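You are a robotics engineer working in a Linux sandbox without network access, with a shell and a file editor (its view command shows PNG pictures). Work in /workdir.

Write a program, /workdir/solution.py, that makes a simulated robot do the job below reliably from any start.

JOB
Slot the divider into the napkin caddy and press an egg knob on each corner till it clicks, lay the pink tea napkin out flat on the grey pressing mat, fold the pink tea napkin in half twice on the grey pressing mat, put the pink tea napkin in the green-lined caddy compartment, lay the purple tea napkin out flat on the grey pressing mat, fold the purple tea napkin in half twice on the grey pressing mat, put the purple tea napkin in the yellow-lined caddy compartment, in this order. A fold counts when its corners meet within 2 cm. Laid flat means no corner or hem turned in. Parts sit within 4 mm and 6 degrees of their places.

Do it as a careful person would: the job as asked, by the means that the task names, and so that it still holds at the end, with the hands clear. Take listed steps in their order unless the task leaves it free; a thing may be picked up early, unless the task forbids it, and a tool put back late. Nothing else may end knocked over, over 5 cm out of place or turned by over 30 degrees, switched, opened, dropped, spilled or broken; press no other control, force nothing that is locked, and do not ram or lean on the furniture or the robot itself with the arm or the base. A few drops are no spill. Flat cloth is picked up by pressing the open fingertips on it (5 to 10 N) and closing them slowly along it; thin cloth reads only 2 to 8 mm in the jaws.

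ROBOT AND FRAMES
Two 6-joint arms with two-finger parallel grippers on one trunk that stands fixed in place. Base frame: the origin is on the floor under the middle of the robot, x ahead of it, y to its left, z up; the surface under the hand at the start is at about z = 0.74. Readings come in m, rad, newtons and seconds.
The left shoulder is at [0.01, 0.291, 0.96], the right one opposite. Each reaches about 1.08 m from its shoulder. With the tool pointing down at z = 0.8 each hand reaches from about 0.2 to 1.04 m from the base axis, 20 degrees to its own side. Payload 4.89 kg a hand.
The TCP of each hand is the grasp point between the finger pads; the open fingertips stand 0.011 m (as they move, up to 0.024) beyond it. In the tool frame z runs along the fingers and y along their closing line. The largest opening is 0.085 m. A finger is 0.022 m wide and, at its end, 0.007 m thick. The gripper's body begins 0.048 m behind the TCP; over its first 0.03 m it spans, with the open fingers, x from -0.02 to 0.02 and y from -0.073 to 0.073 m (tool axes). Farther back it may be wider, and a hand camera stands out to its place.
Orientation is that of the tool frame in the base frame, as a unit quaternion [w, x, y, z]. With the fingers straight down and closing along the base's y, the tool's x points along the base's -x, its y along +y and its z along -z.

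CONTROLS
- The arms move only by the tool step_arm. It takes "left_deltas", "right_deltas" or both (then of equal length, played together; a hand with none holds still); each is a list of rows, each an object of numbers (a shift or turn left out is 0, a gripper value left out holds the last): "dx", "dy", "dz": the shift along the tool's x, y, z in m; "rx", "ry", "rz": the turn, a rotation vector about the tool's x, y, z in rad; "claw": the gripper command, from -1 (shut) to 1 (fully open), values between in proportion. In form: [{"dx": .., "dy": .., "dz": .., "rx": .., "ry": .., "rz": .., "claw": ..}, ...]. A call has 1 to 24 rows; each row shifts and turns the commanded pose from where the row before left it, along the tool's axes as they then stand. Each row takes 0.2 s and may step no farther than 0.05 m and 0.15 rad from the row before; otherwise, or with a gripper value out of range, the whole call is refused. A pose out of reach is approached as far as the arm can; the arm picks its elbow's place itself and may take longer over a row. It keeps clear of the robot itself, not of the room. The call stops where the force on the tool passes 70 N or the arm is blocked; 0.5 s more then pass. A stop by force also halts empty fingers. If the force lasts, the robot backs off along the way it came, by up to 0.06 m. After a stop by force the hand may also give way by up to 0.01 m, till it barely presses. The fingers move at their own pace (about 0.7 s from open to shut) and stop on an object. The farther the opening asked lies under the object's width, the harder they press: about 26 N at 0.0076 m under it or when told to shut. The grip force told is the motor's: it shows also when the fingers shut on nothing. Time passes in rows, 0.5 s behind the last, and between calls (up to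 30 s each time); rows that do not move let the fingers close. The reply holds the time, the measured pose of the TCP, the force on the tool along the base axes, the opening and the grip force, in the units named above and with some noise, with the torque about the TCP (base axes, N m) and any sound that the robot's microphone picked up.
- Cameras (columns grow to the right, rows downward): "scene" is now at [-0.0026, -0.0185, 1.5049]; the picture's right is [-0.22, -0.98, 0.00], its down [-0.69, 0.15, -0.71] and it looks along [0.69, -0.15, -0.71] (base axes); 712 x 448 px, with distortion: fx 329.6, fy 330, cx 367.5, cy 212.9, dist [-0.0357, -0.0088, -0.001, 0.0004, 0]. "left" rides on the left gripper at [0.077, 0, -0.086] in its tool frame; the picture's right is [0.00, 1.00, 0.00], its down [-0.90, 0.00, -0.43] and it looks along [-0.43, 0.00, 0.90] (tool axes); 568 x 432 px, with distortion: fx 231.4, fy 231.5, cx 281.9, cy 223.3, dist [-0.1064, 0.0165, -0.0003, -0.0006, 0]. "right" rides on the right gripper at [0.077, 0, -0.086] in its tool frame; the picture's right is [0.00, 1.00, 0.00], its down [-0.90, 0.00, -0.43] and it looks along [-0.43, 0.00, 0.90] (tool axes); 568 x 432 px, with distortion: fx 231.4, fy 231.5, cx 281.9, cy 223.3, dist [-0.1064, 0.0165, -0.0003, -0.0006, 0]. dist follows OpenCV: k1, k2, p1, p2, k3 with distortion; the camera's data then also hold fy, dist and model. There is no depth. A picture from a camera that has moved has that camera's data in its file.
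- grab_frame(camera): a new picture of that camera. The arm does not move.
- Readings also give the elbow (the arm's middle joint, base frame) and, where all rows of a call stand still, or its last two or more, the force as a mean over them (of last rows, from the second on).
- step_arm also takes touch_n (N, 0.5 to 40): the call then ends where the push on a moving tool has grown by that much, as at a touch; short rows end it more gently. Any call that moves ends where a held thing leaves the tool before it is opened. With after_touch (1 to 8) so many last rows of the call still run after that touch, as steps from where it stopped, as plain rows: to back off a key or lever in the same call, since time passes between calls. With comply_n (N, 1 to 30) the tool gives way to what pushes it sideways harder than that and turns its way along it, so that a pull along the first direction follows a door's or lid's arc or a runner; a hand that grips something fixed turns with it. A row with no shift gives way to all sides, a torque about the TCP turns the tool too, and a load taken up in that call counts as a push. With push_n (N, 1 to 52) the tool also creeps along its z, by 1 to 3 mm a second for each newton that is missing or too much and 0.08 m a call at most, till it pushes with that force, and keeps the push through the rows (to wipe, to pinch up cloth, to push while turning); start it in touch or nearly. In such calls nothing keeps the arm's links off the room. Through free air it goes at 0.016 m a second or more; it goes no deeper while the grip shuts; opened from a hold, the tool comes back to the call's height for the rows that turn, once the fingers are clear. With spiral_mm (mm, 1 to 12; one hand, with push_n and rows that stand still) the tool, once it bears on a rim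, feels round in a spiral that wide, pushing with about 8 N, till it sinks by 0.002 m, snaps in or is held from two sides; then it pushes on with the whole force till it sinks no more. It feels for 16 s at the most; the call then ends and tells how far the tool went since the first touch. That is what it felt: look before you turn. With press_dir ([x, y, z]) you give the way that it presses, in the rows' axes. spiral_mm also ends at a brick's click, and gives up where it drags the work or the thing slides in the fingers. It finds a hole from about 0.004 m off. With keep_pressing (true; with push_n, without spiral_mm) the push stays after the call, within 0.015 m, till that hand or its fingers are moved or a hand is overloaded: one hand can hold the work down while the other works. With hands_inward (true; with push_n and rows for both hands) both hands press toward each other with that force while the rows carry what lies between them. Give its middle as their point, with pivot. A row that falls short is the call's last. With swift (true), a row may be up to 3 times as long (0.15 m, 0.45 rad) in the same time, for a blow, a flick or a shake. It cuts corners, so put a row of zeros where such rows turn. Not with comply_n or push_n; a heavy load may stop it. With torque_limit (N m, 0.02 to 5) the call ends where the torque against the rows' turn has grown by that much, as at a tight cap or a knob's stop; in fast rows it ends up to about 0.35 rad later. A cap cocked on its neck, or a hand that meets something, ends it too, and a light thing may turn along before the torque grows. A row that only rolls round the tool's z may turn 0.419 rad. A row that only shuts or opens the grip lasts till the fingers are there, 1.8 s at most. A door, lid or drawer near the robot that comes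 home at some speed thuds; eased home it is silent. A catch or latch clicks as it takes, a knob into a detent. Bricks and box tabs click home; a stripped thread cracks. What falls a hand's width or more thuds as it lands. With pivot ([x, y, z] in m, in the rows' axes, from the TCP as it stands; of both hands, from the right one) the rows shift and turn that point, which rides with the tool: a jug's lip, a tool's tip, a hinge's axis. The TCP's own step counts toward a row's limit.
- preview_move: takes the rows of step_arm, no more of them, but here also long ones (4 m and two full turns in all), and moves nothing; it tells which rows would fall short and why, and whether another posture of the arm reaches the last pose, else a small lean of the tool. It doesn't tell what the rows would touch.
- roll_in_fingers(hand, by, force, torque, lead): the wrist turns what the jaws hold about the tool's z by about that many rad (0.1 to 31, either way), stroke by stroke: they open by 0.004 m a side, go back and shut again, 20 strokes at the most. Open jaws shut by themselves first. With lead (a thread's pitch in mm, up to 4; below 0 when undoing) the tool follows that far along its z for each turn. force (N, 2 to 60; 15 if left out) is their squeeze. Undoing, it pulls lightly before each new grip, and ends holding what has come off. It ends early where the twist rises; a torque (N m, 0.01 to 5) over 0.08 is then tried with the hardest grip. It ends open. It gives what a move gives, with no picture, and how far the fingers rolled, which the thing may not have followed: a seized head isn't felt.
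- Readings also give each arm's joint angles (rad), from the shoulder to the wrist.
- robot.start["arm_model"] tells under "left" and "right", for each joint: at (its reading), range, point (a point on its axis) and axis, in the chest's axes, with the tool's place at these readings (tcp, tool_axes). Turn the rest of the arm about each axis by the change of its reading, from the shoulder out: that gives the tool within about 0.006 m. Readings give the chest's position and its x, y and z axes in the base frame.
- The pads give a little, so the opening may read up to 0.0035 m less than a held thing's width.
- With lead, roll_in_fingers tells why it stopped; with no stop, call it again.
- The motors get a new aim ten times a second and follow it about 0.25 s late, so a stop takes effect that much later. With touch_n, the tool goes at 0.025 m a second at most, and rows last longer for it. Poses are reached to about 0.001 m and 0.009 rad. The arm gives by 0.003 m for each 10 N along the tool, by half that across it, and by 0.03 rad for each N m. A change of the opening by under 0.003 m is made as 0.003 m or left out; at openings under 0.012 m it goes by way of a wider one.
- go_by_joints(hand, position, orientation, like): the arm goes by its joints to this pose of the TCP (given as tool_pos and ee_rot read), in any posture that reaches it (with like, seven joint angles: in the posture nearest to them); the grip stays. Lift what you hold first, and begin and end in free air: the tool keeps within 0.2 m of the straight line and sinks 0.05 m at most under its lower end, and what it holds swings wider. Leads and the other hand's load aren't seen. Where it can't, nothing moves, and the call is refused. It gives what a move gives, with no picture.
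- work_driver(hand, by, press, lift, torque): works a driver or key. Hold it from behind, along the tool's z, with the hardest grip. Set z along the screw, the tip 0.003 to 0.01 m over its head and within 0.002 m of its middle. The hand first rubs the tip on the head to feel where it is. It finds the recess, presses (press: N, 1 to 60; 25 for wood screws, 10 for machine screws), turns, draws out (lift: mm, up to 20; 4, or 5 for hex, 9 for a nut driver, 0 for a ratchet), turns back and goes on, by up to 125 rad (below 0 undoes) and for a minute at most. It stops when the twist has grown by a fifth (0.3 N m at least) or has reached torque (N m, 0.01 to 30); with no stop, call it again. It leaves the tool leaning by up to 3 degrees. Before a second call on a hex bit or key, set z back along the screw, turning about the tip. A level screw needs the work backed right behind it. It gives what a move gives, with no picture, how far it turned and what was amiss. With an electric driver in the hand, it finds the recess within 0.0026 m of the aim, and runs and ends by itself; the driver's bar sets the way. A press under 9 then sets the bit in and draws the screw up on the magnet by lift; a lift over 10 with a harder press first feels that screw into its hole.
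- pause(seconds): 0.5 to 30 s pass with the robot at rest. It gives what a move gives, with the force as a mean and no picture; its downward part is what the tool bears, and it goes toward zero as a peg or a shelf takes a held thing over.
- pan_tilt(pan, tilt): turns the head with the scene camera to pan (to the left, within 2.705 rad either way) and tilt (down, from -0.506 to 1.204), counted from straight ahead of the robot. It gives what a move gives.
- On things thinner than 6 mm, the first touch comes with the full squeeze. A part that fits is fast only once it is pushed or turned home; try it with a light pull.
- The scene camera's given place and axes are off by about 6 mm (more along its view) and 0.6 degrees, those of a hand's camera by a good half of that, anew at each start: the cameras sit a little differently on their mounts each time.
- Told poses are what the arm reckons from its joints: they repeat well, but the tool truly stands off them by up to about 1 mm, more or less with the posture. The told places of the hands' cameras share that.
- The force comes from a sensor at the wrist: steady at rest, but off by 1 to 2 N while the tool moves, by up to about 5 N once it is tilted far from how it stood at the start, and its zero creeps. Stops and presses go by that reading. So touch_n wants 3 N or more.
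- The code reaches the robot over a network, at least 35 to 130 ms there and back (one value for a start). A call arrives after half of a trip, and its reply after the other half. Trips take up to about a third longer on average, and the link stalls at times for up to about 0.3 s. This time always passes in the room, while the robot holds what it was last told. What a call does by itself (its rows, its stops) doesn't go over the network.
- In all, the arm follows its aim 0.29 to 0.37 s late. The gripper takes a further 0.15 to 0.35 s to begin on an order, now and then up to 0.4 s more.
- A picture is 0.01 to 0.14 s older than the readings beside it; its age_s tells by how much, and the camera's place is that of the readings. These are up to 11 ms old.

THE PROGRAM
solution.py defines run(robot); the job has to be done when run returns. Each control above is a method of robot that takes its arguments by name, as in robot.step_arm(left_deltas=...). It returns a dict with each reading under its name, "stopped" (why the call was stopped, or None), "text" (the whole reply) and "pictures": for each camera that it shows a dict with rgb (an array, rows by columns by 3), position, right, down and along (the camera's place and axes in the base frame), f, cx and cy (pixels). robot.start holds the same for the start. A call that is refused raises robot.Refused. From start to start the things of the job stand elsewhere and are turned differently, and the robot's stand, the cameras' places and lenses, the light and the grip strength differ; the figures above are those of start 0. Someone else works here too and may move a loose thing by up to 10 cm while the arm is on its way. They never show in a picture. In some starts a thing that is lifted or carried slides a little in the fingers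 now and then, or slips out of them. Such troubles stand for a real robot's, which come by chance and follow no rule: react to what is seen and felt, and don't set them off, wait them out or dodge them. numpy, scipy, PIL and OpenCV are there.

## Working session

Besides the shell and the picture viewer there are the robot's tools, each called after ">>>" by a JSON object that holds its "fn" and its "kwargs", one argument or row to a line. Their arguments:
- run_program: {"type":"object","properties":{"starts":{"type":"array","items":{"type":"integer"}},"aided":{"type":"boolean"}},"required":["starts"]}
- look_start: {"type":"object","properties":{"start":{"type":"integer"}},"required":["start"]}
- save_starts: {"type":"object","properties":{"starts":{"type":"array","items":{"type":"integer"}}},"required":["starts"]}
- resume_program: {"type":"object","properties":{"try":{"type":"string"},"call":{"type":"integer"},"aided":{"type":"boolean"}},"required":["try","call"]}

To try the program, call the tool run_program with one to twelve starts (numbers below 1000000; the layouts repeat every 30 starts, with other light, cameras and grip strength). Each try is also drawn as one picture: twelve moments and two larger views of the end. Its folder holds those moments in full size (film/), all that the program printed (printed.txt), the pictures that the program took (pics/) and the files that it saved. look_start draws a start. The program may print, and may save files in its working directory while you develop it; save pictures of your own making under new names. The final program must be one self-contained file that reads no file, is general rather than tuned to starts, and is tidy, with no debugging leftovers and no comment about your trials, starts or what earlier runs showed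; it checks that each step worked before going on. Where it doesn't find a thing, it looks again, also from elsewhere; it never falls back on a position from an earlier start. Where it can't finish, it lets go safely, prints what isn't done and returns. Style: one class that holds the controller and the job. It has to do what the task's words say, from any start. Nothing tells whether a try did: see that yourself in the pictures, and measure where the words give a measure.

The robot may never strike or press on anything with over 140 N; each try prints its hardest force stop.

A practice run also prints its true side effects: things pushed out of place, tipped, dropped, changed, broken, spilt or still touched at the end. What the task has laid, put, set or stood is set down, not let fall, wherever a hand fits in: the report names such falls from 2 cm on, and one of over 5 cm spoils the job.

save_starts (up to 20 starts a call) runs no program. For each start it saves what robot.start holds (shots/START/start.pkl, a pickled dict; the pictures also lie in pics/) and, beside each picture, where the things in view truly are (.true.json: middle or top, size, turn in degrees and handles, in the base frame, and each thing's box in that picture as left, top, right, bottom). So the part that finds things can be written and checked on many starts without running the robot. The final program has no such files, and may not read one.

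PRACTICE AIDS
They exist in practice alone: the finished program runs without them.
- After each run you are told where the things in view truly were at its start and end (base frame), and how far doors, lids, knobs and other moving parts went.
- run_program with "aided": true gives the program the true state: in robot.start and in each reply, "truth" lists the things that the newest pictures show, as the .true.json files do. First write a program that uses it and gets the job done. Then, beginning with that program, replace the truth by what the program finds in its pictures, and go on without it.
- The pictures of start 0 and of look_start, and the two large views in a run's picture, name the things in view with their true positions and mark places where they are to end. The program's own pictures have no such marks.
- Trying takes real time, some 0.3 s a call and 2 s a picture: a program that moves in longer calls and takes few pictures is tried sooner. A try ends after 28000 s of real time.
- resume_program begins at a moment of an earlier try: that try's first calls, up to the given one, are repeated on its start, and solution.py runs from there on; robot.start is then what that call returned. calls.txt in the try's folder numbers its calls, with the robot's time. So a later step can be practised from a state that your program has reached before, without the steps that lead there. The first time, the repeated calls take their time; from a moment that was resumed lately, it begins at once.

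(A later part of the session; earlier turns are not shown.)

```bash
cd /workdir; awk '/STEP flatten True t=485/{f=1} f{print} /t=666/{exit}' runs/089_start130/log.txt | cut -c1-170 | grep -v PRESS; echo; grep -B6 "STEP flatten True t=485" runs/089_start130/log.txt | cut -c1-170| grep -E "SEE|FLAWS"; echo ======; grep -B6 "STEP flatten True t=834" runs/089_start139/log.txt | cut -c1-170| grep -E "SEE|FLAWS"; awk '/STEP flatten True t=834/{f=1} f{print}' runs/089_start139/log.txt | cut -c1-170 | grep -v PRESS
```

```text
STEP flatten True t=485/1051 {}
  . t=489.5/1055 n18 l 0.4610 0.5621 1.0787 f+1.3-1.0-0.9 o85.1 g0 m+0.14+0.18  
  . t=494.6/1060 n19 l 0.6891 0.0894 0.8375 f+1.0-0.9-1.4 o44.5 g0 m+0.12+0.16 r 0.6758 -0.1821 0.8376 f+0.0+0.1+0.0 o44.1 g0 m+0.01+0.01  
  . t=496.2/1062 n4 l 0.6893 0.0897 0.7693 f+1.6-0.8-1.0 o44.5 g0 m+0.10+0.22 r 0.6760 -0.1823 0.7696 f+0.2+0.3-0.1 o44.1 g0 m-0.03+0.04  
  . t=497.5/1067 n3 l 0.6897 0.0897 0.7677 f-1.0+0.6+12.1 o44.8 g2 m+0.13+0.34 r 0.6762 -0.1822 0.7680 f-1.9-0.7+11.2 o44.5 g2 m-0.03+0.14 {'push_n': 8.0} 
  . t=506.1/1107 n8 l 0.6890 0.0893 0.7703 f-1.1+0.7+9.5 o6.5 g20 m+0.08+0.30 r 0.6757 -0.1815 0.7705 f-1.7-0.2+8.4 o1.5 g42 m-0.03+0.10 {'push_n': 8.0} 
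  . t=508.1/1117 n3 l 0.6889 0.0901 0.7839 f+1.6-1.0-1.4 o1.9 g42 m+0.11+0.23 r 0.6755 -0.1822 0.7846 f+0.0+0.0+0.0 o1.5 g42 m+0.03+0.01  
BITE fold1 True 2 pinch 44 [(1.9, 42), (1.5, 42)]
  . t=511.4/1135 n13 l 0.4215 0.0777 0.8141 f+0.7-1.4-0.9 o1.9 g42 m+0.18+0.11 r 0.4216 -0.1929 0.8154 f-0.1+0.5+0.5 o1.5 g41 m-0.04+0.00  
  . t=514.4/1158 n11 l 0.6940 0.0774 0.7759 f+2.3-1.2-0.5 o1.9 g42 m+0.15+0.33 r 0.6942 -0.1932 0.7763 f+0.7+1.1+0.0 o1.5 g42 m-0.13+0.07  
  . t=515.7/1164 n1 l 0.6940 0.0774 0.7759 f+2.3-0.9-0.8 o14.8 g0 m+0.13+0.34 r 0.6940 -0.1932 0.7763 f+0.3+0.9-0.4 o14.8 g0 m-0.12+0.08  
  . t=516.8/1168 n2 l 0.7114 0.0771 0.8118 f+3.0-1.2-1.1 o14.8 g0 m+0.17+0.45 r 0.7117 -0.1931 0.8121 f+0.6+1.1-0.2 o14.8 g0 m-0.12+0.10  
STEP fold_first left t=517/1168 {}
  . t=521.0/1172 n17 l 0.4611 0.5591 1.0808 f+1.4-1.3-0.9 o14.8 g0 m+0.19+0.19  
  . t=524.3/1175 n13 r 0.7588 -0.0392 1.0704 f+0.2+0.3+0.1 o85.1 g0 m-0.03+0.04  
SEE 7 pink fold1 0.50 0.49 box [307, 163] top 0.769 PAIRS [[34, -1, 1], [2, 8, 0]]
  . t=530.1/1182 n18 l 0.6378 0.0581 0.8090 f+1.5-0.8+0.0 o85.1 g0 m+0.11+0.22 r 0.6159 -0.1793 0.8095 f+0.6+0.5+0.4 o85.1 g0 m-0.05+0.10  
PEEK 9 square PAIRS [[34, -1, 1], [2, 8, 0]]
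GAPS [3, 4] [0.5615, 0.1005, 0.996, -0.0894, -0.0894, -0.996]
GAPS [24, -1] [0.5339, -0.2073, 0.996, -0.0894, 0.0894, 0.996]
NUDGE 2 [[6, 5], [-17, 7]]
  . t=535.0/1190 n20 l 0.5907 0.0700 0.8392 f+0.9-0.6-0.8 o0.0 g34 m+0.09+0.14 r 0.5882 -0.1888 0.8400 f+0.1-0.2+0.1 o0.0 g33 m+0.04+0.04  
  . t=536.6/1193 n4 l 0.5912 0.0700 0.7713 f+1.0-1.5-1.2 o0.0 g33 m+0.20+0.14 r 0.5875 -0.1888 0.7717 f+0.2+0.2+0.2 o0.0 g33 m-0.02+0.05  
  . t=537.9/1199 n3 l 0.5913 0.0699 0.7702 f-1.2-0.5+7.4 o0.0 g34 m+0.26+0.15 r 0.5875 -0.1887 0.7709 f-0.6+0.1+6.5 o0.0 g34 m-0.03+0.06 {'push_n': 4.0} 
  . t=540.2/1213 n8 l 0.5965 0.0733 0.7703 f-1.7-3.0+8.0 o0.0 g34 m+0.17+0.20 r 0.5723 -0.1819 0.7707 f+2.5-1.2+6.9 o0.0 g33 m-0.08+0.04  
  . t=541.6/1218 n3 l 0.5966 0.0745 0.7846 f+1.0-1.0-1.7 o0.0 g33 m+0.13+0.15 r 0.5707 -0.1817 0.7859 f+0.3+0.1-0.3 o0.0 g33 m+0.00+0.05  
  . t=546.7/1223 n22 l 0.6377 0.0584 0.7972 f+1.6-1.3-0.6 o85.1 g0 m+0.20+0.23 r 0.6162 -0.1791 0.7975 f+0.2+0.8+0.1 o85.1 g0 m-0.09+0.04  
PEEK 11 square PAIRS [[20, 7, 2], [1, -2, 1]]
GAPS [6, 1] [0.5615, 0.1005, 0.996, -0.0894, -0.0894, -0.996]
GAPS [11, 1] [0.5339, -0.2073, 0.996, -0.0894, 0.0894, 0.996]
STEP square_up True t=547/1224 {}
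  . t=551.1/1228 n17 l 0.4593 0.5598 1.0797 f+1.5-1.5-1.4 o85.1 g0 m+0.21+0.19  
  . t=553.8/1230 n10 r 0.6794 -0.0372 1.0693 f+0.3+0.2-0.2 o85.1 g0 m-0.01+0.05  
SEE 12 pink square 0.50 0.49 box [308, 153] top 0.769 PAIRS [[20, 7, 2], [1, -2, 1]]
  . t=556.8/1233 n9 r 0.6175 -0.0556 0.7989 f+0.3+0.5+0.2 o85.1 g0 m-0.06+0.06  
PEEK 13 fold2 PAIRS [[20, 7, 2], [1, -2, 1]]
HEM 0 2 11
  . t=561.0/1238 n17 r 0.4596 -0.5595 1.0803 f+0.0+0.9-0.1 o85.1 g0 m-0.11+0.04  
  . t=567.1/1243 n24 l 0.7246 0.0748 0.8502 f+1.9-1.0-0.5 o58.5 g0 m+0.14+0.28 r 0.5027 -0.1814 0.8503 f-0.4-0.1+0.1 o58.1 g0 m+0.05-0.05  
  . t=569.1/1245 n6 l 0.6860 -0.0612 0.8366 f+2.2-1.3-0.6 o58.5 g0 m+0.21+0.33 r 0.5543 -0.0500 0.8359 f-0.6-0.1+0.2 o58.1 g0 m+0.05-0.05  
  . t=570.6/1248 n4 l 0.6861 -0.0612 0.7682 f+2.2-1.3-0.5 o58.5 g0 m+0.20+0.32 r 0.5543 -0.0501 0.7686 f-0.4+0.0+0.6 o58.1 g0 m+0.04+0.00  
  . t=572.0/1252 n3 l 0.6854 -0.0611 0.7671 f+2.5-0.7+8.4 o58.9 g1 m+0.25+0.25 r 0.5547 -0.0500 0.7672 f-3.6-0.5+9.1 o58.5 g2 m-0.12+0.10 {'push_n': 8.0} 
  . t=583.3/1292 n12 l 0.6862 -0.0616 0.7713 f+3.0-1.3+7.3 o3.0 g6 m+0.06+0.29 r 0.5549 -0.0492 0.7717 f-1.0+1.4+8.5 o3.0 g6 m+0.11+0.03 {'push_n': 8.0} 
  . t=584.6/1297 n3 l 0.6854 -0.0615 0.7842 f+1.8-1.2-0.7 o3.0 g6 m+0.19+0.26 r 0.5539 -0.0500 0.7858 f-0.6-0.4-0.6 o3.0 g5 m+0.07-0.07  
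BITE fold2 True 2 pinch 58 [(3.0, 6), (3.0, 5)]
  . t=589.2/1319 n19 l 0.4207 0.0079 0.8130 f+0.2-1.7-0.7 o2.7 g6 m+0.21+0.04 r 0.4215 -0.1235 0.8138 f+0.9+0.4+0.4 o3.0 g4 m-0.05+0.17  
  . t=592.1/1335 n11 l 0.6932 0.0088 0.7758 f+1.8-1.0+0.0 o3.0 g6 m+0.14+0.30 r 0.6936 -0.1238 0.7748 f+1.3+1.1+0.7 o3.0 g6 m-0.15+0.20  
  . t=593.9/1341 n1 l 0.6932 0.0088 0.7756 f+1.9-1.3-1.0 o15.2 g0 m+0.15+0.29 r 0.6935 -0.1238 0.7748 f+1.5+1.2+0.2 o15.2 g0 m-0.14+0.21  
  . t=595.0/1344 n2 l 0.7103 0.0189 0.8100 f+2.2-1.5-0.5 o15.2 g0 m+0.20+0.29 r 0.7106 -0.1344 0.8099 f+1.7+0.8-0.1 o15.2 g0 m-0.09+0.24  
STEP fold_second left t=595/1344 {}
  . t=599.2/1347 n17 l 0.4584 0.5585 1.0811 f+1.3-1.1-1.4 o15.2 g0 m+0.15+0.18  
  . t=602.7/1350 n14 r 0.6812 -0.0379 1.0682 f+0.0+0.4-0.3 o84.7 g0 m-0.03+0.02  
SEE 14 pink fold2 0.27 0.26 box [166, 152] top 0.767 FOUR 26 [[1, -5, 0], [17, 4, 1], [-8, -3, -1], [-9, 3, 0]]
  . t=605.4/1353 n8 r 0.6441 -0.0693 0.8139 f+0.0+1.0-0.3 o84.7 g0 m-0.13+0.04  
PEEK 15 fold2 FOUR 26 [[1, -5, 0], [17, 4, 1], [-8, -3, -1], [-9, 3, 0]]
GAPS [8, 0] [0.5454, -0.1243, 0.9992, -0.0394, 0.0764, 0.9971]
CORNER fold2 F 26 short 6 u [-5, 4, -6, 20] v [1, 0, 7, 10] z [1, 2, 2, 3] tips [[-6, 5]]
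  . t=609.5/1356 n16 r 0.4602 -0.5600 1.0798 f+0.1+0.6+0.0 o84.7 g0 m-0.05+0.05  
  . t=614.6/1359 n17 l 0.5650 -0.0124 0.8066 f-0.3-0.9-1.6 o85.1 g0 m+0.01-0.01  
CURL 15 6 [2, 3, 1, 2]
STEP corners_meet fold2 True notch 7 box 166 spread 8 curl 6 F 26
NUDGE 1 [[-11, 0]]
  . t=618.8/1363 n17 l 0.4582 0.5590 1.0819 f+1.0-1.6-1.1 o85.1 g0 m+0.24+0.11  
  . t=623.5/1367 n15 r 0.5858 -0.0986 0.8396 f+0.1+0.4+0.1 o0.0 g34 m-0.03+0.02  
  . t=625.1/1369 n4 r 0.5858 -0.0984 0.7721 f-0.3+0.1+1.3 o0.0 g34 m-0.04+0.06  
  . t=626.4/1373 n3 r 0.5857 -0.0984 0.7719 f-0.7+0.2+3.0 o0.0 g34 m-0.07+0.04 {'push_n': 4.0} 
  . t=628.2/1380 n5 r 0.5753 -0.0977 0.7722 f+1.7+0.6+3.1 o0.0 g34 m-0.06+0.03  
  . t=629.5/1383 n3 r 0.5738 -0.0978 0.7887 f+0.1+0.3-0.1 o0.0 g34 m-0.01+0.03  
STEP lead_top None t=630/1383 {'lead': 1}
  . t=632.4/1385 n11 r 0.7699 -0.3220 0.9491 f-0.7+0.7-0.5 o0.0 g34 m-0.07-0.08  
  . t=636.0/1389 n11 r 0.6922 -0.0276 1.0689 f+0.0+0.5-0.5 o0.0 g34 m-0.06+0.01  
SEE 16 pink lead 0.26 0.26 box [159, 153] top 0.762 FOUR 27 [[-6, -3, 0], [19, 3, 0], [-7, -4, -1], [-8, 2, -1]]
  . t=640.2/1393 n12 r 0.7010 -0.0809 0.8393 f+0.5+0.7-0.2 o36.9 g0 m-0.08+0.10  
  . t=641.7/1395 n4 r 0.7006 -0.0813 0.7708 f+0.2+0.6+0.0 o36.9 g0 m-0.07+0.02  
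  . t=643.1/1399 n3 r 0.7019 -0.0814 0.7688 f+0.0-1.7+13.9 o38.0 g3 m-0.03-0.11 {'push_n': 13.0} 
  . t=647.9/1414 n17 r 0.6862 -0.0801 0.7703 f+5.2+1.4+13.4 o1.5 g42 m-0.06+0.03  
  . t=649.2/1418 n3 r 0.6825 -0.0808 0.7807 f+0.4+0.7-0.2 o1.5 g42 m-0.06+0.10  
BITE stow True 1 plough 37 [(1.5, 42)]
  . t=654.4/1437 n22 r 0.6653 -0.2290 0.7800 f+0.2+0.5-0.4 o1.5 g42 m+0.00+0.05  
  . t=658.7/1455 n18 r 0.6331 -0.4259 0.7865 f+0.5+0.3+0.0 o1.5 g42 m-0.02+0.08  
  . t=660.1/1458 n1 r 0.6331 -0.4259 0.7865 f+0.0+0.3+0.1 o14.8 g0 m+0.00+0.03  
  . t=661.2/1460 n2 r 0.6328 -0.4256 0.8263 f+0.0+0.9-0.7 o14.8 g0 m-0.09+0.03  
STEP stow True t=661/1460 {'lead': 1}
  . t=663.6/1461 n8 r 0.7272 -0.3802 1.0682 f+0.2+0.7-0.2 o85.1 g0 m-0.07+0.06  
SEE 17 pink stow 0.25 0.26 box [160, 149] top 0.772 FOUR 25 [[-5, -3, 0], [3, -16, 0], [-1, 10, -1], [5, 9, 0]]
  . t=666.3/1464 n8 r 0.7034 -0.3263 0.8136 f+0.2+0.8-0.2 o85.1 g0 m-0.09+0.05  

SEE 6 pink flat 1.01 0.97 box [305, 301] top 0.758 Z [1, 1, 13, 11]
FLAWS [9]
======
SEE 28 purple flat 1.00 0.98 box [303, 300] top 0.759 Z [1, 14, 5, 1]
FLAWS []
STEP flatten True t=834/1688 {'lead': 1}
  . t=838.7/1691 n17 l 0.4575 0.5586 1.0805 f+0.4-0.2+0.9 o85.2 g0 m-0.04+0.06  
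  . t=843.8/1694 n19 l 0.6221 0.1213 0.8374 f-0.1+0.0+1.8 o44.4 g0 m-0.05-0.01 r 0.6326 -0.1438 0.8377 f-0.3+0.5-0.2 o43.5 g0 m-0.07-0.07  
  . t=845.3/1695 n4 l 0.6225 0.1218 0.7698 f+0.4-0.4+1.6 o44.4 g0 m+0.02+0.06 r 0.6327 -0.1439 0.7698 f-0.2+0.6+0.1 o43.5 g0 m-0.09-0.05  
  . t=846.5/1697 n3 l 0.6227 0.1220 0.7680 f-0.9+0.0+7.9 o44.9 g1 m+0.06+0.11 r 0.6328 -0.1438 0.7680 f-1.5-0.2+9.0 o44.0 g1 m-0.11+0.07 {'push_n': 8.0} 
  . t=849.4/1703 n8 l 0.6228 0.1217 0.7705 f-1.3-0.5+7.4 o8.3 g35 m+0.09+0.04 r 0.6331 -0.1440 0.7703 f+0.1+0.3+7.7 o7.7 g32 m-0.14-0.02 {'push_n': 8.0} 
  . t=850.6/1706 n3 l 0.6224 0.1216 0.7847 f+0.1+0.7+0.7 o8.3 g35 m-0.13+0.02 r 0.6322 -0.1443 0.7851 f+0.0+0.9-0.7 o7.1 g31 m-0.10-0.04  
BITE fold1 True 2 pinch 44 [(8.3, 35), (7.1, 31)]
  . t=853.9/1714 n13 l 0.3732 0.1268 0.8148 f+0.3-0.8+1.1 o8.3 g35 m+0.05+0.06 r 0.3735 -0.1410 0.8143 f-0.2+0.9-0.5 o2.0 g13 m-0.11-0.05  
  . t=856.8/1723 n11 l 0.6505 0.1257 0.7765 f+0.6-0.8-0.3 o8.0 g33 m+0.06+0.10 r 0.6508 -0.1411 0.7755 f-0.7-0.7+2.3 o2.0 g12 m+0.10-0.17  
  . t=858.0/1726 n1 l 0.6505 0.1257 0.7765 f+0.9-0.8-0.2 o15.1 g0 m+0.06+0.11 r 0.6506 -0.1411 0.7756 f-0.9-0.7+2.5 o15.1 g0 m+0.11-0.23  
  . t=859.1/1728 n2 l 0.6681 0.1261 0.8122 f+1.4-0.8-0.9 o14.8 g0 m+0.04+0.22 r 0.6681 -0.1413 0.8116 f-0.6-0.2+1.6 o15.1 g0 m+0.03-0.14  
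STEP fold_first left t=859/1728 {'lead': 1}
  . t=863.1/1730 n17 r 0.4608 -0.5598 1.0798 f+0.2+1.0-0.8 o15.1 g0 m-0.13+0.01  
  . t=866.4/1732 n13 l 0.7118 -0.0351 1.0694 f+0.4-0.1-0.1 o85.2 g0 m-0.02+0.05  
SEE 29 purple fold1 0.51 0.51 box [305, 153] top 0.759 PAIRS [[15, 4, 2], [6, 17, 1]]
  . t=871.6/1736 n17 l 0.5855 0.1093 0.8088 f+0.6-0.8+1.1 o85.2 g0 m+0.08+0.07 r 0.5908 -0.1268 0.8082 f-0.1+0.3+0.8 o85.2 g0 m-0.02-0.03  
PEEK 31 square PAIRS [[15, 4, 2], [6, 17, 1]]
GAPS [12, 0] [0.5049, 0.1421, 0.9997, 0.024, 0.024, -0.9997]
GAPS [8, 5] [0.5122, -0.1635, 0.9997, 0.024, -0.024, 0.9997]
NUDGE 2 [[-4, -6], [0, -5]]
  . t=876.3/1740 n19 l 0.5456 0.1211 0.8399 f+0.4+0.0+0.9 o0.0 g29 m-0.01+0.08 r 0.5476 -0.1353 0.8390 f-0.4+0.2-0.4 o0.0 g28 m-0.03-0.07  
  . t=877.8/1742 n4 l 0.5452 0.1207 0.7711 f+0.5+0.2+1.2 o0.0 g29 m-0.04+0.07 r 0.5479 -0.1353 0.7710 f-0.2+0.4-0.3 o0.0 g28 m-0.07-0.04  
  . t=879.1/1746 n3 l 0.5453 0.1207 0.7707 f+0.8+0.3+2.9 o0.0 g29 m-0.03+0.08 r 0.5480 -0.1353 0.7704 f-1.2+0.1+5.8 o0.0 g28 m-0.16+0.02 {'push_n': 4.0} 
  . t=880.6/1750 n4 l 0.5417 0.1157 0.7708 f+1.9+1.6+3.5 o0.0 g28 m-0.10+0.18 r 0.5489 -0.1398 0.7706 f-0.4+2.4+4.0 o0.0 g28 m-0.11+0.00  
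  . t=881.8/1753 n3 l 0.5414 0.1156 0.7879 f+0.0-0.2+0.7 o0.0 g29 m+0.01+0.00 r 0.5478 -0.1405 0.7868 f-0.3+0.4-0.8 o0.0 g28 m-0.05-0.06  
  . t=886.7/1756 n21 l 0.5847 0.1088 0.7976 f+0.4+0.0+0.9 o85.2 g0 m-0.03+0.06 r 0.5904 -0.1267 0.7968 f-0.4+0.2+0.7 o85.2 g0 m-0.03-0.07  
PEEK 33 square PAIRS [[10, 0, 4], [6, 12, 2]]
GAPS [15, 1] [0.5049, 0.1421, 0.9997, 0.024, 0.024, -0.9997]
GAPS [9, 2] [0.5122, -0.1635, 0.9997, 0.024, -0.024, 0.9997]
NUDGE 2 [[-8, -2], [-1, -2]]
  . t=891.4/1760 n19 l 0.5479 0.1183 0.8396 f+0.0+0.1+1.5 o0.0 g26 m-0.03+0.00 r 0.5483 -0.1369 0.8390 f-0.2+0.5-0.2 o0.0 g27 m-0.08-0.06  
  . t=892.8/1762 n4 l 0.5478 0.1184 0.7721 f+0.4+0.4+0.9 o0.0 g26 m-0.08+0.08 r 0.5486 -0.1368 0.7712 f-0.4+0.4-0.3 o0.0 g27 m-0.06-0.09  
  . t=894.1/1766 n3 l 0.5480 0.1185 0.7709 f+0.3+0.6+3.8 o0.0 g26 m-0.09+0.01 r 0.5490 -0.1366 0.7708 f-1.4+0.8+4.8 o0.0 g28 m-0.17-0.06 {'push_n': 4.0} 
  . t=895.6/1771 n4 l 0.5410 0.1172 0.7708 f+2.1+0.9+4.3 o0.0 g26 m-0.11+0.14 r 0.5482 -0.1374 0.7706 f+0.7+2.6+4.6 o0.0 g27 m-0.13-0.06  
  . t=896.8/1773 n3 l 0.5404 0.1171 0.7878 f+0.3+0.4+1.0 o0.0 g25 m-0.10+0.06 r 0.5477 -0.1385 0.7863 f-0.3+0.7-0.5 o0.0 g27 m-0.10-0.05  
  . t=901.7/1776 n21 l 0.5849 0.1087 0.8086 f+0.7-0.7+0.6 o85.2 g0 m+0.08+0.08 r 0.5909 -0.1267 0.8094 f-0.6+0.3+0.6 o85.2 g0 m-0.04-0.09  
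PEEK 35 square PAIRS [[4, -3, 6], [7, 12, 2]]
GAPS [9, 2] [0.5049, 0.1421, 0.9997, 0.024, 0.024, -0.9997]
GAPS [9, 2] [0.5122, -0.1635, 0.9997, 0.024, -0.024, 0.9997]
STEP square_up True t=902/1777 {'lead': 1}
  . t=905.6/1779 n15 r 0.4588 -0.5596 1.0802 f-0.3+0.9-0.1 o85.2 g0 m-0.14-0.05  
  . t=908.2/1781 n10 l 0.6360 -0.0401 1.0688 f+0.8+0.1+0.4 o85.2 g0 m-0.06+0.09  
SEE 36 purple square 0.51 0.51 box [306, 155] top 0.759 PAIRS [[4, -3, 6], [7, 12, 2]]
  . t=912.7/1785 n17 l 0.4615 0.5593 1.0801 f+0.3-0.4+0.9 o85.2 g0 m+0.02+0.03  
  . t=916.7/1787 n17 r 0.5781 -0.0117 0.7992 f-0.5+0.3+0.5 o85.2 g0 m-0.04-0.07  
PEEK 37 fold2 PAIRS [[4, -3, 6], [7, 12, 2]]
HEM 0 2 11
  . t=921.1/1791 n18 r 0.4590 -0.5597 1.0798 f-0.4+1.0-0.6 o85.2 g0 m-0.13-0.06  
  . t=927.2/1795 n24 l 0.6868 0.1291 0.8491 f+0.9-0.4+0.4 o58.5 g0 m+0.03+0.14 r 0.4641 -0.1523 0.8498 f-0.3+1.4-1.5 o58.5 g0 m-0.19-0.16  
  . t=929.1/1796 n6 l 0.6461 -0.0113 0.8364 f+0.9-0.7+0.2 o58.5 g0 m+0.07+0.13 r 0.5156 -0.0137 0.8369 f-0.4+1.3-1.3 o58.5 g0 m-0.18-0.17  
  . t=930.6/1798 n4 l 0.6461 -0.0108 0.7684 f+1.0-0.6+0.5 o58.5 g0 m+0.03+0.12 r 0.5152 -0.0135 0.7689 f-0.6+1.4-1.5 o58.5 g0 m-0.20-0.19  
  . t=931.9/1801 n3 l 0.6455 -0.0111 0.7674 f+0.9+0.9+8.9 o59.2 g2 m-0.07-0.01 r 0.5160 -0.0132 0.7670 f-4.5+0.6+9.3 o59.2 g3 m-0.33-0.02 {'push_n': 8.0} 
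  . t=941.3/1836 n12 l 0.6464 -0.0115 0.7721 f-0.9-2.2+8.6 o4.4 g5 m+0.02+0.20 r 0.5158 -0.0127 0.7721 f+1.4+3.2+8.6 o4.1 g6 m-0.20-0.15 {'push_n': 8.0} 
  . t=943.2/1842 n3 l 0.6459 -0.0104 0.7856 f+1.1-0.6+0.0 o2.4 g36 m+0.03+0.16 r 0.5154 -0.0136 0.7857 f-0.3+1.7-2.1 o2.7 g36 m-0.23-0.18  
BITE fold2 True 2 pinch 58 [(2.4, 36), (2.7, 36)]
  . t=947.5/1863 n17 l 0.3729 0.0582 0.8129 f+1.9+0.5+0.8 o2.4 g36 m-0.13+0.24 r 0.3728 -0.0739 0.8132 f+0.2+1.5+0.4 o2.7 g36 m-0.19+0.01  
  . t=950.4/1880 n11 l 0.6501 0.0577 0.7772 f+0.6-0.5+3.0 o2.4 g36 m+0.01+0.24 r 0.6500 -0.0736 0.7764 f-0.9+1.0+4.6 o2.7 g36 m-0.16-0.20  
  . t=951.7/1885 n1 l 0.6498 0.0576 0.7760 f+1.5-0.1-0.3 o15.1 g0 m-0.04+0.18 r 0.6502 -0.0738 0.7751 f-0.3+0.7+2.5 o14.8 g0 m-0.18-0.15  
  . t=952.8/1889 n2 l 0.6668 0.0690 0.8105 f+1.7-0.4-1.7 o15.1 g0 m-0.04+0.29 r 0.6670 -0.0849 0.8102 f+0.0+0.7+2.1 o14.8 g0 m-0.17-0.08  
STEP fold_second left t=953/1889 {'lead': 1}
  . t=956.8/1891 n17 r 0.4595 -0.5607 1.0795 f-0.1+0.9-0.2 o14.8 g0 m-0.13-0.03  
  . t=960.3/1894 n14 l 0.6352 -0.0394 1.0695 f+0.4+0.0+1.0 o85.2 g0 m-0.04+0.03  
SEE 38 purple fold2 0.26 0.25 box [159, 154] top 0.768 FOUR 30 [[-5, -4, 7], [-10, -1, -1], [-4, -7, -4], [18, 12, -3]]
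  . t=964.8/1898 n17 l 0.4592 0.5599 1.0807 f+0.4+0.8+1.1 o85.2 g0 m-0.14+0.06  
  . t=969.6/1901 n16 r 0.6042 -0.0180 0.8142 f-0.3+0.3+0.4 o85.2 g0 m-0.03-0.04  
PEEK 39 fold2 FOUR 30 [[-5, -4, 7], [-10, -1, -1], [-4, -7, -4], [18, 12, -3]]
GAPS [8, 0] [0.5118, -0.0803, 0.9999, -0.0103, 0.0, 1.0]
CORNER fold2 F 31 short 5 u [2, 24, -4, 1] v [-2, 17, 4, 1] z [1, 2, 4, 12] tips [[-5, 5], [0, -1]]
  . t=973.8/1904 n17 r 0.4593 -0.5611 1.0791 f-0.3+1.1-0.4 o85.2 g0 m-0.16-0.05  
  . t=977.9/1907 n17 l 0.5173 0.0335 0.8067 f+2.3+1.6+1.6 o85.2 g0 m-0.12+0.24  
CURL 39 14 [12, 4, 1, 2]
STEP corners_meet fold2 True notch 5 box 159 spread 8 curl 14 F 31
NUDGE 1 [[-10, 0]]
  . t=982.0/1911 n17 l 0.4590 0.5595 1.0800 f+0.4-0.1+1.4 o85.2 g0 m-0.03+0.03  
  . t=986.5/1914 n15 r 0.5427 -0.0517 0.8394 f-0.1+0.7-0.4 o0.0 g29 m-0.09-0.05  
  . t=988.0/1915 n4 r 0.5432 -0.0519 0.7722 f+0.0+0.6+0.8 o0.0 g29 m-0.10-0.02  
  . t=989.2/1919 n3 r 0.5433 -0.0519 0.7717 f-0.9+0.0+4.4 o0.0 g29 m-0.09-0.01 {'push_n': 4.0} 
  . t=990.9/1925 n5 r 0.5342 -0.0511 0.7718 f+1.3+0.3+2.5 o0.0 g29 m-0.07-0.03  
  . t=992.2/1928 n3 r 0.5341 -0.0519 0.7882 f-0.3+0.5-0.9 o0.0 g29 m-0.08-0.06  
STEP lead_top None t=992/1928 {'lead': 1}
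  . t=995.2/1931 n12 r 0.7644 -0.3131 0.9497 f-0.8+0.5-0.9 o0.0 g28 m-0.08-0.13  
  . t=999.4/1935 n15 r 0.4574 -0.5595 1.0798 f-0.2+0.7-0.3 o0.0 g28 m-0.10-0.04  
  . t=1003.3/1938 n16 l 0.6464 -0.0359 1.0699 f+0.5-0.1+0.7 o85.2 g0 m-0.04+0.05  
SEE 40 purple lead 0.26 0.26 box [158, 154] top 0.768 FOUR 35 [[-10, -2, 9], [-9, -2, -2], [-3, -7, -4], [21, 11, -3]]
  . t=1007.7/1943 n16 l 0.4589 0.5595 1.0801 f+0.5-0.2+0.9 o85.2 g0 m+0.01+0.04  
  . t=1012.2/1947 n16 r 0.6569 -0.0322 0.8398 f-0.3+0.4+0.1 o36.7 g0 m-0.05-0.06  
  . t=1013.7/1949 n4 r 0.6575 -0.0323 0.7721 f-0.2+0.7+0.4 o36.7 g0 m-0.10-0.06  
  . t=1014.9/1954 n3 r 0.6586 -0.0325 0.7685 f-0.2-1.2+14.9 o38.1 g3 m-0.13-0.17 {'push_n': 13.0} 
  . t=1019.0/1972 n17 r 0.6436 -0.0319 0.7703 f+6.2-0.2+14.5 o5.3 g5 m-0.06-0.05  
  . t=1020.2/1979 n3 r 0.6397 -0.0320 0.7809 f-0.7+0.3+0.3 o4.8 g5 m-0.03-0.07  
BITE stow True 1 plough 37 [(4.8, 5)]
  . t=1025.4/1999 n19 r 0.6460 -0.2395 0.7804 f-0.4+1.0-0.3 o2.7 g36 m-0.12-0.06  
  . t=1029.7/2017 n18 r 0.6515 -0.4393 0.7871 f-0.2+0.4+0.0 o2.7 g36 m-0.08-0.07  
  . t=1030.9/2021 n1 r 0.6515 -0.4393 0.7871 f-0.3+0.4+0.0 o14.8 g0 m-0.07-0.08  
  . t=1032.0/2024 n2 r 0.6516 -0.4394 0.8268 f-0.6+0.9-0.7 o14.8 g0 m-0.12-0.11  
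STEP stow True t=1032/2024 {'lead': 1}
  . t=1034.3/2026 n8 r 0.7356 -0.3889 1.0685 f-0.4+0.4+0.4 o84.8 g0 m-0.06-0.07  
SEE 41 purple stow 0.24 0.25 box [150, 147] top 0.769 FOUR 25 [[-1, 3, 4], [-3, 6, 2], [-6, 6, -3], [11, -14, -2]]
  . t=1036.9/2029 n8 r 0.7011 -0.3617 0.8134 f-0.5+0.2+0.8 o84.8 g0 m-0.03-0.08  
PEEK 42 stow FOUR 25 [[-1, 3, 4], [-3, 6, 2], [-6, 6, -3], [11, -14, -2]]
GAPS [4, 0] [0.6014, -0.3209, 0.0324, -0.9995, 0.9989, 0.0477]
CORNER stow F 26 short 0 u [0, 20, 0, 3] v [-6, 10, -3, -1] z [1, 2, 6, 8] tips [[1, -4]]
STEP draw_top False t=1037/2029 {'lead': 1}
STEP corners_meet draw True notch 1 box 150 spread 4 curl 14 F 26
  . t=1040.1/2031 n12 r 0.4611 -0.5609 1.0789 f-0.2+0.9-0.2 o84.8 g0 m-0.12-0.03  
FINAL [0.856, -0.361, 0.753] 0.26 0.773 FOUR 26 [[-6, -6, -9], [-6, 9, -6], [3, 7, 11], [10, -9, 6]]
FINAL [0.676, -0.389, 0.752] 0.25 0.769 FOUR 25 [[-1, 3, 4], [-3, 6, 2], [-6, 6, -3], [11, -14, -2]]
END 1040.1 2031.7920298576355
```

```bash
cd /workdir; cat src/50_cloth.py
```

```text
    # ------------------------------------------------------- seeing napkins

    @staticmethod
    def dyed(view, colour=None, sure=False):
        """Where a map shows a napkin's colour, or that of either. It pales where the picture is overexposed:
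        white passes for it there, unless the colour is to be sure."""
        (tint, warmth), light = np.moveaxis(view["chroma"], -1, 0), view["rgb"].max(axis=-1)
        pale = light > max(0.88 * np.percentile(light * view["seen"], 99), 180)
        cloth = (tint > np.where(pale, 0.08 if sure else -0.08, 0.19)) & (light > 45) & view["seen"]
        return cloth & ((tint - warmth > 0.33) == (colour == "purple")) if colour else cloth

    def napkin_patch(self, view, colour):
        """The part of a map that a napkin covers, or None."""
        sure = self.dyed(view, colour, sure=True) & self.inside(view, self.table, -0.025)
        patches = self.blobs(view, self.dyed(view, colour) & self.inside(view, self.table, -0.005), 0.002, 0.003)
        return max(patches, key=lambda patch: sure[patch].sum(), default=None)

    def napkin_outline(self, picture, colour):
        """A napkin's outline in a picture, anticlockwise, and whether all of it is in view; or None."""
        view = self.table_view(picture, cell=0.004)
        sure = self.dyed(view, colour, sure=True) & self.inside(view, self.table, -0.01)
        patches = self.blobs(view, sure, 0.003, 0.012)
        if not patches:
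            return None
        view = self.overhead(picture, view["xy"][patches[0]].mean(axis=0), 0.33, MAT_Z, 0.001)
        patch = self.napkin_patch(view, colour)
        if patch is None:
            return None
        whole = view["seen"][cv2.dilate(patch.astype(np.uint8), np.ones((7, 7), np.uint8)) > 0].all()
        return self.traced(view, patch), whole

    @staticmethod
    def traced(view, patch):
        """The outline of a part of a map, anticlockwise."""
        contour = cv2.findContours(patch.astype(np.uint8), cv2.RETR_EXTERNAL, cv2.CHAIN_APPROX_NONE)[0][0][::-1, 0]
        return view["xy"][contour[:, 1], contour[:, 0]]

    def see_napkin(self, colour, near):
        """A napkin's whole outline from above."""
        def guesses():
            yield near
            for picture in self.views_of_table():
                found = self.napkin_outline(picture, colour)
                yield found and self.box(found[0])[0]

        for guess in guesses():
            for height in () if guess is None else (0.42, 0.5, 0.58):
                hand = "left" if guess[1] > -0.05 else "right"
                self.park([other for other in HANDS if other != hand])
                found = self.napkin_outline(self.look(hand, guess, height, self.outward(hand, guess)), colour)
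                if found is None:
                    break
                guess = self.napkin_place = self.box(found[0])[0]
                if found[1]:
                    return found[0]
        raise self.Stuck(f"the {colour} napkin was not found")

    def vertices(self, outline):
        """Indices of the outline's points at which its convex hull bends."""
        kept = list(np.sort(cv2.convexHull(outline.astype(np.float32), returnPoints=False)[:, 0]))
        while len(kept) > 3:
            points = outline[kept]
            before, chords = np.roll(points, 1, axis=0), np.roll(points, -1, axis=0) - np.roll(points, 1, axis=0)
            bulges = [abs((point - start) @ self.across(self.unit(chord)))
                      for point, start, chord in zip(points, before, chords)]
            if min(bulges) > 0.007:
                break
            del kept[int(np.argmin(bulges))]
        return kept

    def inner_angle(self, outline, index):
        """The outline's angle at a point, between its courses a little way off on either side."""
        near, far = (np.take(outline, index + np.array([steps, -steps]), axis=0, mode="wrap") for steps in (10, 45))
        ahead, back = far - near
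        return (self.bearing(back) - self.bearing(ahead)) % (2 * np.pi)

    def brim(self, outline, point, normal):
        """The point, moved along a normal to the outline's outermost place across a finger's width."""
        offsets = outline - point
        near = offsets[(np.abs(offsets @ self.across(normal)) < 0.011) & (np.abs(offsets @ normal) < 0.025)]
        return point + normal * (np.percentile(near @ normal, 80) if len(near) else 0.0)

    @staticmethod
    def best_path(gain):
        """The way down a table's rows, a column aside at most from row to row, that gathers the most; with its mean."""
        totals = [gain[0]]
        for row in gain[1:]:
            padded = np.pad(totals[-1] - 0.1, 1, constant_values=-1e3)
            totals.append(row + np.max([padded[:-2], totals[-1], padded[2:]], axis=0))
        path = [int(totals[-1].argmax())]
        for total in totals[-2::-1]:
            first = max(path[-1] - 1, 0)
            path.append(first + int(total[first:path[-1] + 2].argmax()))
        return np.array(path[::-1]), totals[-1].max() / len(gain)

    def hem_lines(self, picture, origin, along, inward, length):
        """How far inward of a line a folded napkin's brim and its uppermost hem run, every 2 mm of a stretch.
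        The innermost line of stitches tells the hem, or its sharp edge where it curls up; NaN if none shows."""
        runs, offsets = np.arange(0.0, length, 0.0005), np.arange(-0.025, 0.055, 0.0005)
        points = origin + runs[:, None, None] * along + offsets[:, None] * inward
        rgb, seen = self.sample(picture, np.insert(points, 2, self.floor(origin) + 0.002, axis=-1))
        rgb = cv2.GaussianBlur(rgb, (0, 0), 0.6, sigmaY=4.0)[::4]
        cloth = self.dyed(dict(rgb=rgb, chroma=self.chroma(picture, rgb), seen=seen[::4]))
        bare = ~cloth & ~np.roll(cloth, 4, axis=1) & (offsets < 0.02)
        brim = np.where(bare, np.arange(len(offsets)) + 1, 0).max(axis=1)
        cloth[:, -6:] = False
        light = np.log(rgb.sum(axis=-1) + 12)
        near, far = (np.array([np.roll(light, k, axis=1), np.roll(light, -k, axis=1)]) - light for k in (3, 6))
        groove = (3 * near.mean(axis=0) - far.mean(axis=0)) / 2
        grain = np.median(np.abs(groove[cloth])) if cloth.any() else 1.0
        stitches = np.clip(np.minimum(near.min(axis=0), groove) / max(2.5 * grain, 0.015), 0, 1) * cloth
        steps = 3 * np.abs(near[0] - near[1]) - 2 * np.abs(far[0] - far[1])
        ridges = np.minimum(-near.max(axis=0), -groove)
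        edges = np.clip(np.maximum(steps / 0.2, ridges / max(6 * grain, 0.05)), 0, 1) ** 2 * cloth
        hem, outer, columns = np.full(len(rgb), np.nan), brim + 3, np.arange(len(offsets))
        while True:
            path, strength = self.best_path(stitches * (columns > outer[:, None] + 4))
            if strength < 0.42:
                break
            outer = np.maximum(path, outer)
            hem = offsets[outer] - STITCH
        path, strength = self.best_path(edges * (offsets > np.fmax(offsets[brim] + 0.004, hem + 0.003)[:, None]))
        return offsets[brim], offsets[path] if strength > 0.5 else hem

    def corner_gaps(self, picture, corner, ways):
        """How far the uppermost sheet's corner lies inside the outline's, along the two sides that leave it."""
        lines = [self.hem_lines(picture, corner + 0.025 * along, along, inward, 0.09)
                 for inward, along in (ways, ways[::-1])]
        return [np.median((hem - brim)[:15]) for brim, hem in lines]

    def corner_tips(self, picture, corner, ways, length):
        """Where the corners of a folded napkin's sheets show: first the uppermost sheet's, where its two hems meet,
        then those that jut out of the outline. None if a hem does not show along a stretch of some length."""
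        hems = np.array([self.hem_lines(picture, corner + 0.02 * along, along, inward, length)[1]
                         for inward, along in (ways, ways[::-1])])
        middle = corner + 0.02 * ways.sum(axis=0)
        view = self.overhead(picture, middle, 0.06, self.floor(middle) + 0.004, 0.0005)
        patches = self.blobs(view, self.dyed(view), 0.001, 0.003)
        if np.isnan(hems).any() or not patches:
            return None
        uppermost = corner + np.polyfit(0.012 + 0.002 * np.arange(hems.shape[1]), hems.T, 1)[1] @ ways
        outline = self.traced(view, patches[0])
        courses = np.array([self.bearing(chord) for chord in np.roll(outline, -8, axis=0) - outline])
        bends = self.wrap(courses - np.roll(courses, 8))
        sharpest = bends >= np.max([np.roll(bends, shift) for shift in range(-6, 7)], axis=0)
        return np.vstack([uppermost, outline[sharpest & (bends > 0.6) & (np.linalg.norm(outline - corner, axis=1) < 0.036)]])

    def tip_height(self, tip, way):
        """How far over the mat a napkin's corner stands, seen from low behind it along a way across the table."""
        hand, yaw, lean = "left" if way[1] < 0 else "right", self.bearing(way), 0.5
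        lens = np.append(tip - 0.22 * way, MAT_Z + 0.1)
        self.park([other for other in HANDS if other != hand])
        pose = np.array([*(lens - self.rotation(yaw, lean).apply(HAND_CAMERA)), yaw, lean, 0.0])
        self.travel({hand: self.within_reach(hand, pose)}, JAW, 0.86)
        picture = self.shoot(hand)
        aside, heights = np.meshgrid(np.arange(-0.01, 0.01, 0.0005), np.arange(0.0, 0.03, 0.0005))
        rgb, seen = self.sample(picture, np.dstack([tip + aside[..., None] * self.across(way), MAT_Z + heights]))
        cloth = self.dyed(dict(rgb=rgb, chroma=self.chroma(picture, rgb), seen=seen), sure=True)
        return heights[cloth.sum(axis=1) > 2].max(initial=0.008) - 0.002

    def peek(self, places, height, yaw):
        """Close pictures of a place for each hand named."""
        self.park([hand for hand in HANDS if hand not in places])
        self.travel({hand: self.viewpoint(hand, place, height, yaw) for hand, place in places.items()}, JAW, 0.86)
        return [self.shoot(hand) for hand in places]

    # ----------------------------------------------------- handling napkins

    def tipped(self, place, z, yaw, lean=0.0, roll=0.0):
        """The pose with the shut fingertips at a place."""
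        pose = self.posed(place, z, yaw, lean, roll)
        pose[:3] -= self.rotation(yaw, lean, roll).apply([0, 0, TIP])
        return pose

    def reaching(self, hand, place, z, yaw, lean=0.0, roll=0.0):
        """The same, tipped outward as far as reach needs."""
        way = self.heading(self.outward(hand, place) - yaw)
        for tilt in np.arange(0.0, 0.9, 0.04):
            pose = self.tipped(place, z, yaw, *([lean, roll] + tilt * way))
            if self.reachable(hand, pose):
                return pose
        return self.within_reach(hand, self.tipped(place, z, yaw, lean, roll))

    def fingertips(self, pose):
        return pose[:3] + self.rotation(*pose[3:]).apply([0, 0, TIP])

    def floor(self, place):
        if np.all(self.offsets_in(self.caddy, place) < CADDY_HALF):
            return LINING_Z
        return MAT_Z if self.on_mat(place) else TABLE_Z

    def has_room(self, place):
        """Whether fingers can work at a place, which is on the table and away from the caddy's walls."""
        off = self.offsets_in(self.caddy, place)
        in_compartment = np.all(np.abs(off - [COMPARTMENT, 0.0]) < 0.068)
        return place[0] > self.near_edge() + 0.02 and (in_compartment or np.any(off - CADDY_HALF > 0.03))

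    def near_edge(self):
        return self.table[:, 0].min()

    def holding(self, hand):
        return self.opening(hand) > 0.0006 and self.reading[hand + "_gripper_force"] > 1.0

    def stroke_poses(self, grips, stroke, width, rise=0.0):
        """The hands' poses at one opening of a stroke; a grip is (point, normal, yaw, lean)."""
        drawn_back = TIP - OPEN_TIP + FINGER_LINK * (np.cos(np.arcsin(JAW / 2 / FINGER_LINK - FINGER_INSET))
                                                     - np.cos(np.arcsin(width / 2 / FINGER_LINK - FINGER_INSET)))
        slope = stroke.step / (max(width, 0.016) + FINGER_THICK)
        rise += abs(slope) * (width + FINGER_THICK) / 2 - drawn_back
        poses = {}
        for hand, (point, normal, yaw, lean) in grips.items():
            place = point if stroke.anchor is None else point + (stroke.anchor + width / 2) * normal
            roll = -slope * np.sign(self.across(self.heading(yaw)) @ normal)
            poses[hand] = self.tipped(place, self.floor(point) + FINGER_HALF * abs(np.sin(lean)) + rise, yaw, lean, roll)
        return poses

    def can_take(self, poses):
        return self.apart(poses) and all(map(self.reachable, poses, poses.values()))

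    def can_stroke(self, grips, stroke):
        return all(self.has_room(grip[0]) for grip in grips.values()) and \
            all(self.can_take(self.stroke_poses(grips, stroke, width, rise))
                for width, rise in ((stroke.first, 0.04), (stroke.last, -0.005)))

    def lone_grip(self, point, normal, stroke):
        """A grip for one hand that can make a stroke there, as upright as may be; or None.
        Without a normal the jaws close across the arm's plane."""
        for lean in (0.0, 0.15, 0.3, 0.45, 0.6):
            for hand in HANDS if point[1] > -0.05 else HANDS[::-1]:
                plane = self.outward(hand, point)
                way = self.across(self.heading(plane)) if normal is None else normal
                grips = {hand: (point, way, plane + self.wrap(self.bearing(way) + np.pi / 2 - plane, np.pi), lean)}
                if self.can_stroke(grips, stroke):
                    return grips
        return None

    def pair_grips(self, points, normal, stroke, track=None, choices=LEANS):
        """Grips for the left and the right hand at two points, with the cameras outboard where the wrists allow
        it, and leaning as room and reach need, there and on the track from their middle; None if there are none."""
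        along = self.wrap(self.bearing(points[1] - points[0]) + np.pi / 2)
        holds = {}
        for hand, point in zip(HANDS, points):
            yaw = along - SIDE[hand] * np.pi / 2
            inboard = abs(yaw - self.outward(hand, point)) > 2.85
            holds[hand] = (point, yaw + inboard * SIDE[hand] * np.pi, 1 - 2 * inboard)
        for leans in choices:
            grips = {hand: (point, normal, yaw, sign * lean)
                     for (hand, (point, yaw, sign)), lean in zip(holds.items(), leans)}
            middle, hold = self.hold(grips, stroke)
            if self.can_stroke(grips, stroke) and (track is None or self.can_carry(hold, track(middle))):
                return grips
        return None

    def reach_poses(self, poses, jaws=None, **options):
        return self.move({hand: [pose] for hand, pose in poses.items()}, jaws, **options)

    def bear_down(self, grips, stroke):
        """Bring the fingertips down where a stroke begins, till they press; False if they did not get there."""
        self.park([hand for hand in HANDS if hand not in grips])
        if not self.travel(self.stroke_poses(grips, stroke, stroke.first, 0.07), stroke.first, 0.84):
            return False
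        self.reach_poses(self.stroke_poses(grips, stroke, stroke.first, 0.002), step=0.018)
        return self.reach_poses({hand: self.pose[hand] for hand in grips}, rest=2, push_n=stroke.force)

    def rise(self, hands, height):
        """Lift the hands out of a push."""
        self.reach_poses({hand: self.shifted(hand, height) for hand in hands}, step=0.012, rest=1)
        for hand in hands:
            self.resync(hand)

    def work_jaws(self, grips, stroke):
        """Press the fingertips on the cloth and slowly open or shut them along it."""
        if self.bear_down(grips, stroke):
            last = max(stroke.last, LEAST_OPENING)
            widths = [*np.linspace(stroke.first, last, int(abs(last - stroke.first) / 0.004) + 1), stroke.last]
            if stroke.anchor is None:
                self.move({hand: [self.pose[hand]] * len(widths[1:]) for hand in grips}, widths[1:], push_n=stroke.force)
            else:
                self.plough(grips, stroke, widths)
            for _ in range(2):
                if not stroke.last and any(self.reading[hand + "_gripper_force"] < 2 for hand in grips):
                    self.set_jaws(grips, 0.0)
        self.rise(grips, 0.018)

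    def plough(self, grips, stroke, widths):
        """Take the jaws through openings while the hands shift so that the inner fingers stay in their places."""
        stages = [self.stroke_poses(grips, stroke, width, 0.0 if width else 0.001) for width in widths]
        paths = {}
        for hand in grips:
            path = self.pose[hand] + [poses[hand] - stages[0][hand] for poses in stages]
            paths[hand] = np.stack([(path[:-1] + path[1:]) / 2, path[1:]], axis=1).reshape(-1, 6)
        self.move(paths, np.repeat(widths[1:], 2), rest=0 if stroke.last else 3)

    def take(self, grips, stroke):
        """Pick up cloth; True if every hand got some, else they let go again."""
        self.work_jaws(grips, stroke)
        caught = all(map(self.holding, grips))
        if not caught:
            self.release(grips)
        return caught

    def nudge(self, grips, shifts):
        """Press lightly on the uppermost layer with shut fingers and slide it."""
        if grips is None:
            return
        if self.bear_down(grips, NUDGE):
            slid = {hand: self.pose[hand] + [*shift, 0, 0, 0, 0] for hand, shift in zip(grips, shifts)}
            self.reach_poses(slid, step=0.003, rest=1)
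        self.rise(grips, 0.018)

    def hold(self, grips, stroke):
        """The middle between the shut fingertips, and each hand's offset from it and attitude."""
        poses = self.stroke_poses(grips, stroke._replace(step=0.0), 0.0)
        middle = np.mean([self.fingertips(pose)[:2] for pose in poses.values()], axis=0)
        return middle, {hand: (self.fingertips(pose)[:2] - middle, pose[3:]) for hand, pose in poses.items()}

    def held_poses(self, hold, x, y, rise, turn, *tilt):
        """The hands' poses with the hold's middle at a place over the mat, turned, and tipped toward x and y."""
        poses = {}
        for hand, (offset, (yaw, *slant)) in hold.items():
            slant = slant + self.placed(np.array([0, 0, -yaw - turn]), tilt or (0.0, 0.0))
            poses[hand] = self.reaching(hand, self.placed(np.array([x, y, turn]), offset), MAT_Z + rise, yaw + turn, *slant)
        return poses

    def can_carry(self, hold, track):
        stages = np.array([[poses[hand] for hand in hold] for poses in (self.held_poses(hold, *point) for point in track)])
        stages = np.concatenate(np.linspace(stages[:-1], stages[1:], 4))
        return all(self.apart(dict(zip(hold, poses))) for poses in stages)

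    def carry(self, hold, track, step=0.045):
        """Take a hold through waypoints for as long as a hand has cloth; True if every hand still has."""
        stages = [self.held_poses(hold, *point) for point in track]
        while stages and any(map(self.holding, hold)):
            if self.move({hand: [poses[hand] for poses in stages] for hand in hold}, step=step, rest=1):
                break
            gaps = [sum(np.linalg.norm(poses[hand][:3] - self.pose[hand][:3]) for hand in hold) for poses in stages]
            self.reach_poses(stages[int(np.argmin(gaps))], step=step)
            stages = stages[int(np.argmin(gaps)) + 1:]
        return all(map(self.holding, hold))

    def drag_track(self, middle, turn, length, x, y, tilt=0.0):
        """Waypoints that lift cloth of some length till it hangs free, let it down in front of the table and
        draw it over the table's edge, which irons out what trails, to a place on the mat."""
        front, rise = self.near_edge() - (0.05 if length < NAPKIN else 0.07), min(0.3 * length, 0.075)
        halfway = 0.6 * middle + 0.4 * np.array([front, y])
        return [(*middle, 0.04, 0.0), (*halfway, length + 0.03, turn / 2), (front, y, length + 0.02, turn),
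                (front, y, rise, turn), (x - 0.12, y, rise, turn), (x - 0.02, y, 0.025, turn, -tilt, 0.0),
                (x, y, 0.009, turn, -tilt, 0.0)]

    def drag(self, grips, stroke, track):
        """Take the napkin and lay it down along a track; True if no hand missed or lost it."""
        if not self.take(grips, stroke):
            return False
        middle, hold = self.hold(grips, stroke)
        track = track(middle)
        kept = self.carry(hold, track[:4]) and self.carry(hold, track[4:], 0.035)
        if not kept:
            self.carry(hold, self.drag_track(middle, track[-1][3], NAPKIN, self.mat[0] + 0.15, track[-1][1])[4:])
        self.release(hold)
        return kept

    def release(self, hands, width=0.015):
        """Open a little and draw the fingers off the cloth along their length."""
        self.set_jaws(hands, width)
        back = {hand: self.pose[hand] - np.append(self.aim[hand][1].apply([0, 0, 0.04]), [0, 0, 0]) for hand in hands}
        self.reach_poses({hand: self.within_reach(hand, pose) for hand, pose in back.items()}, step=0.02)
```

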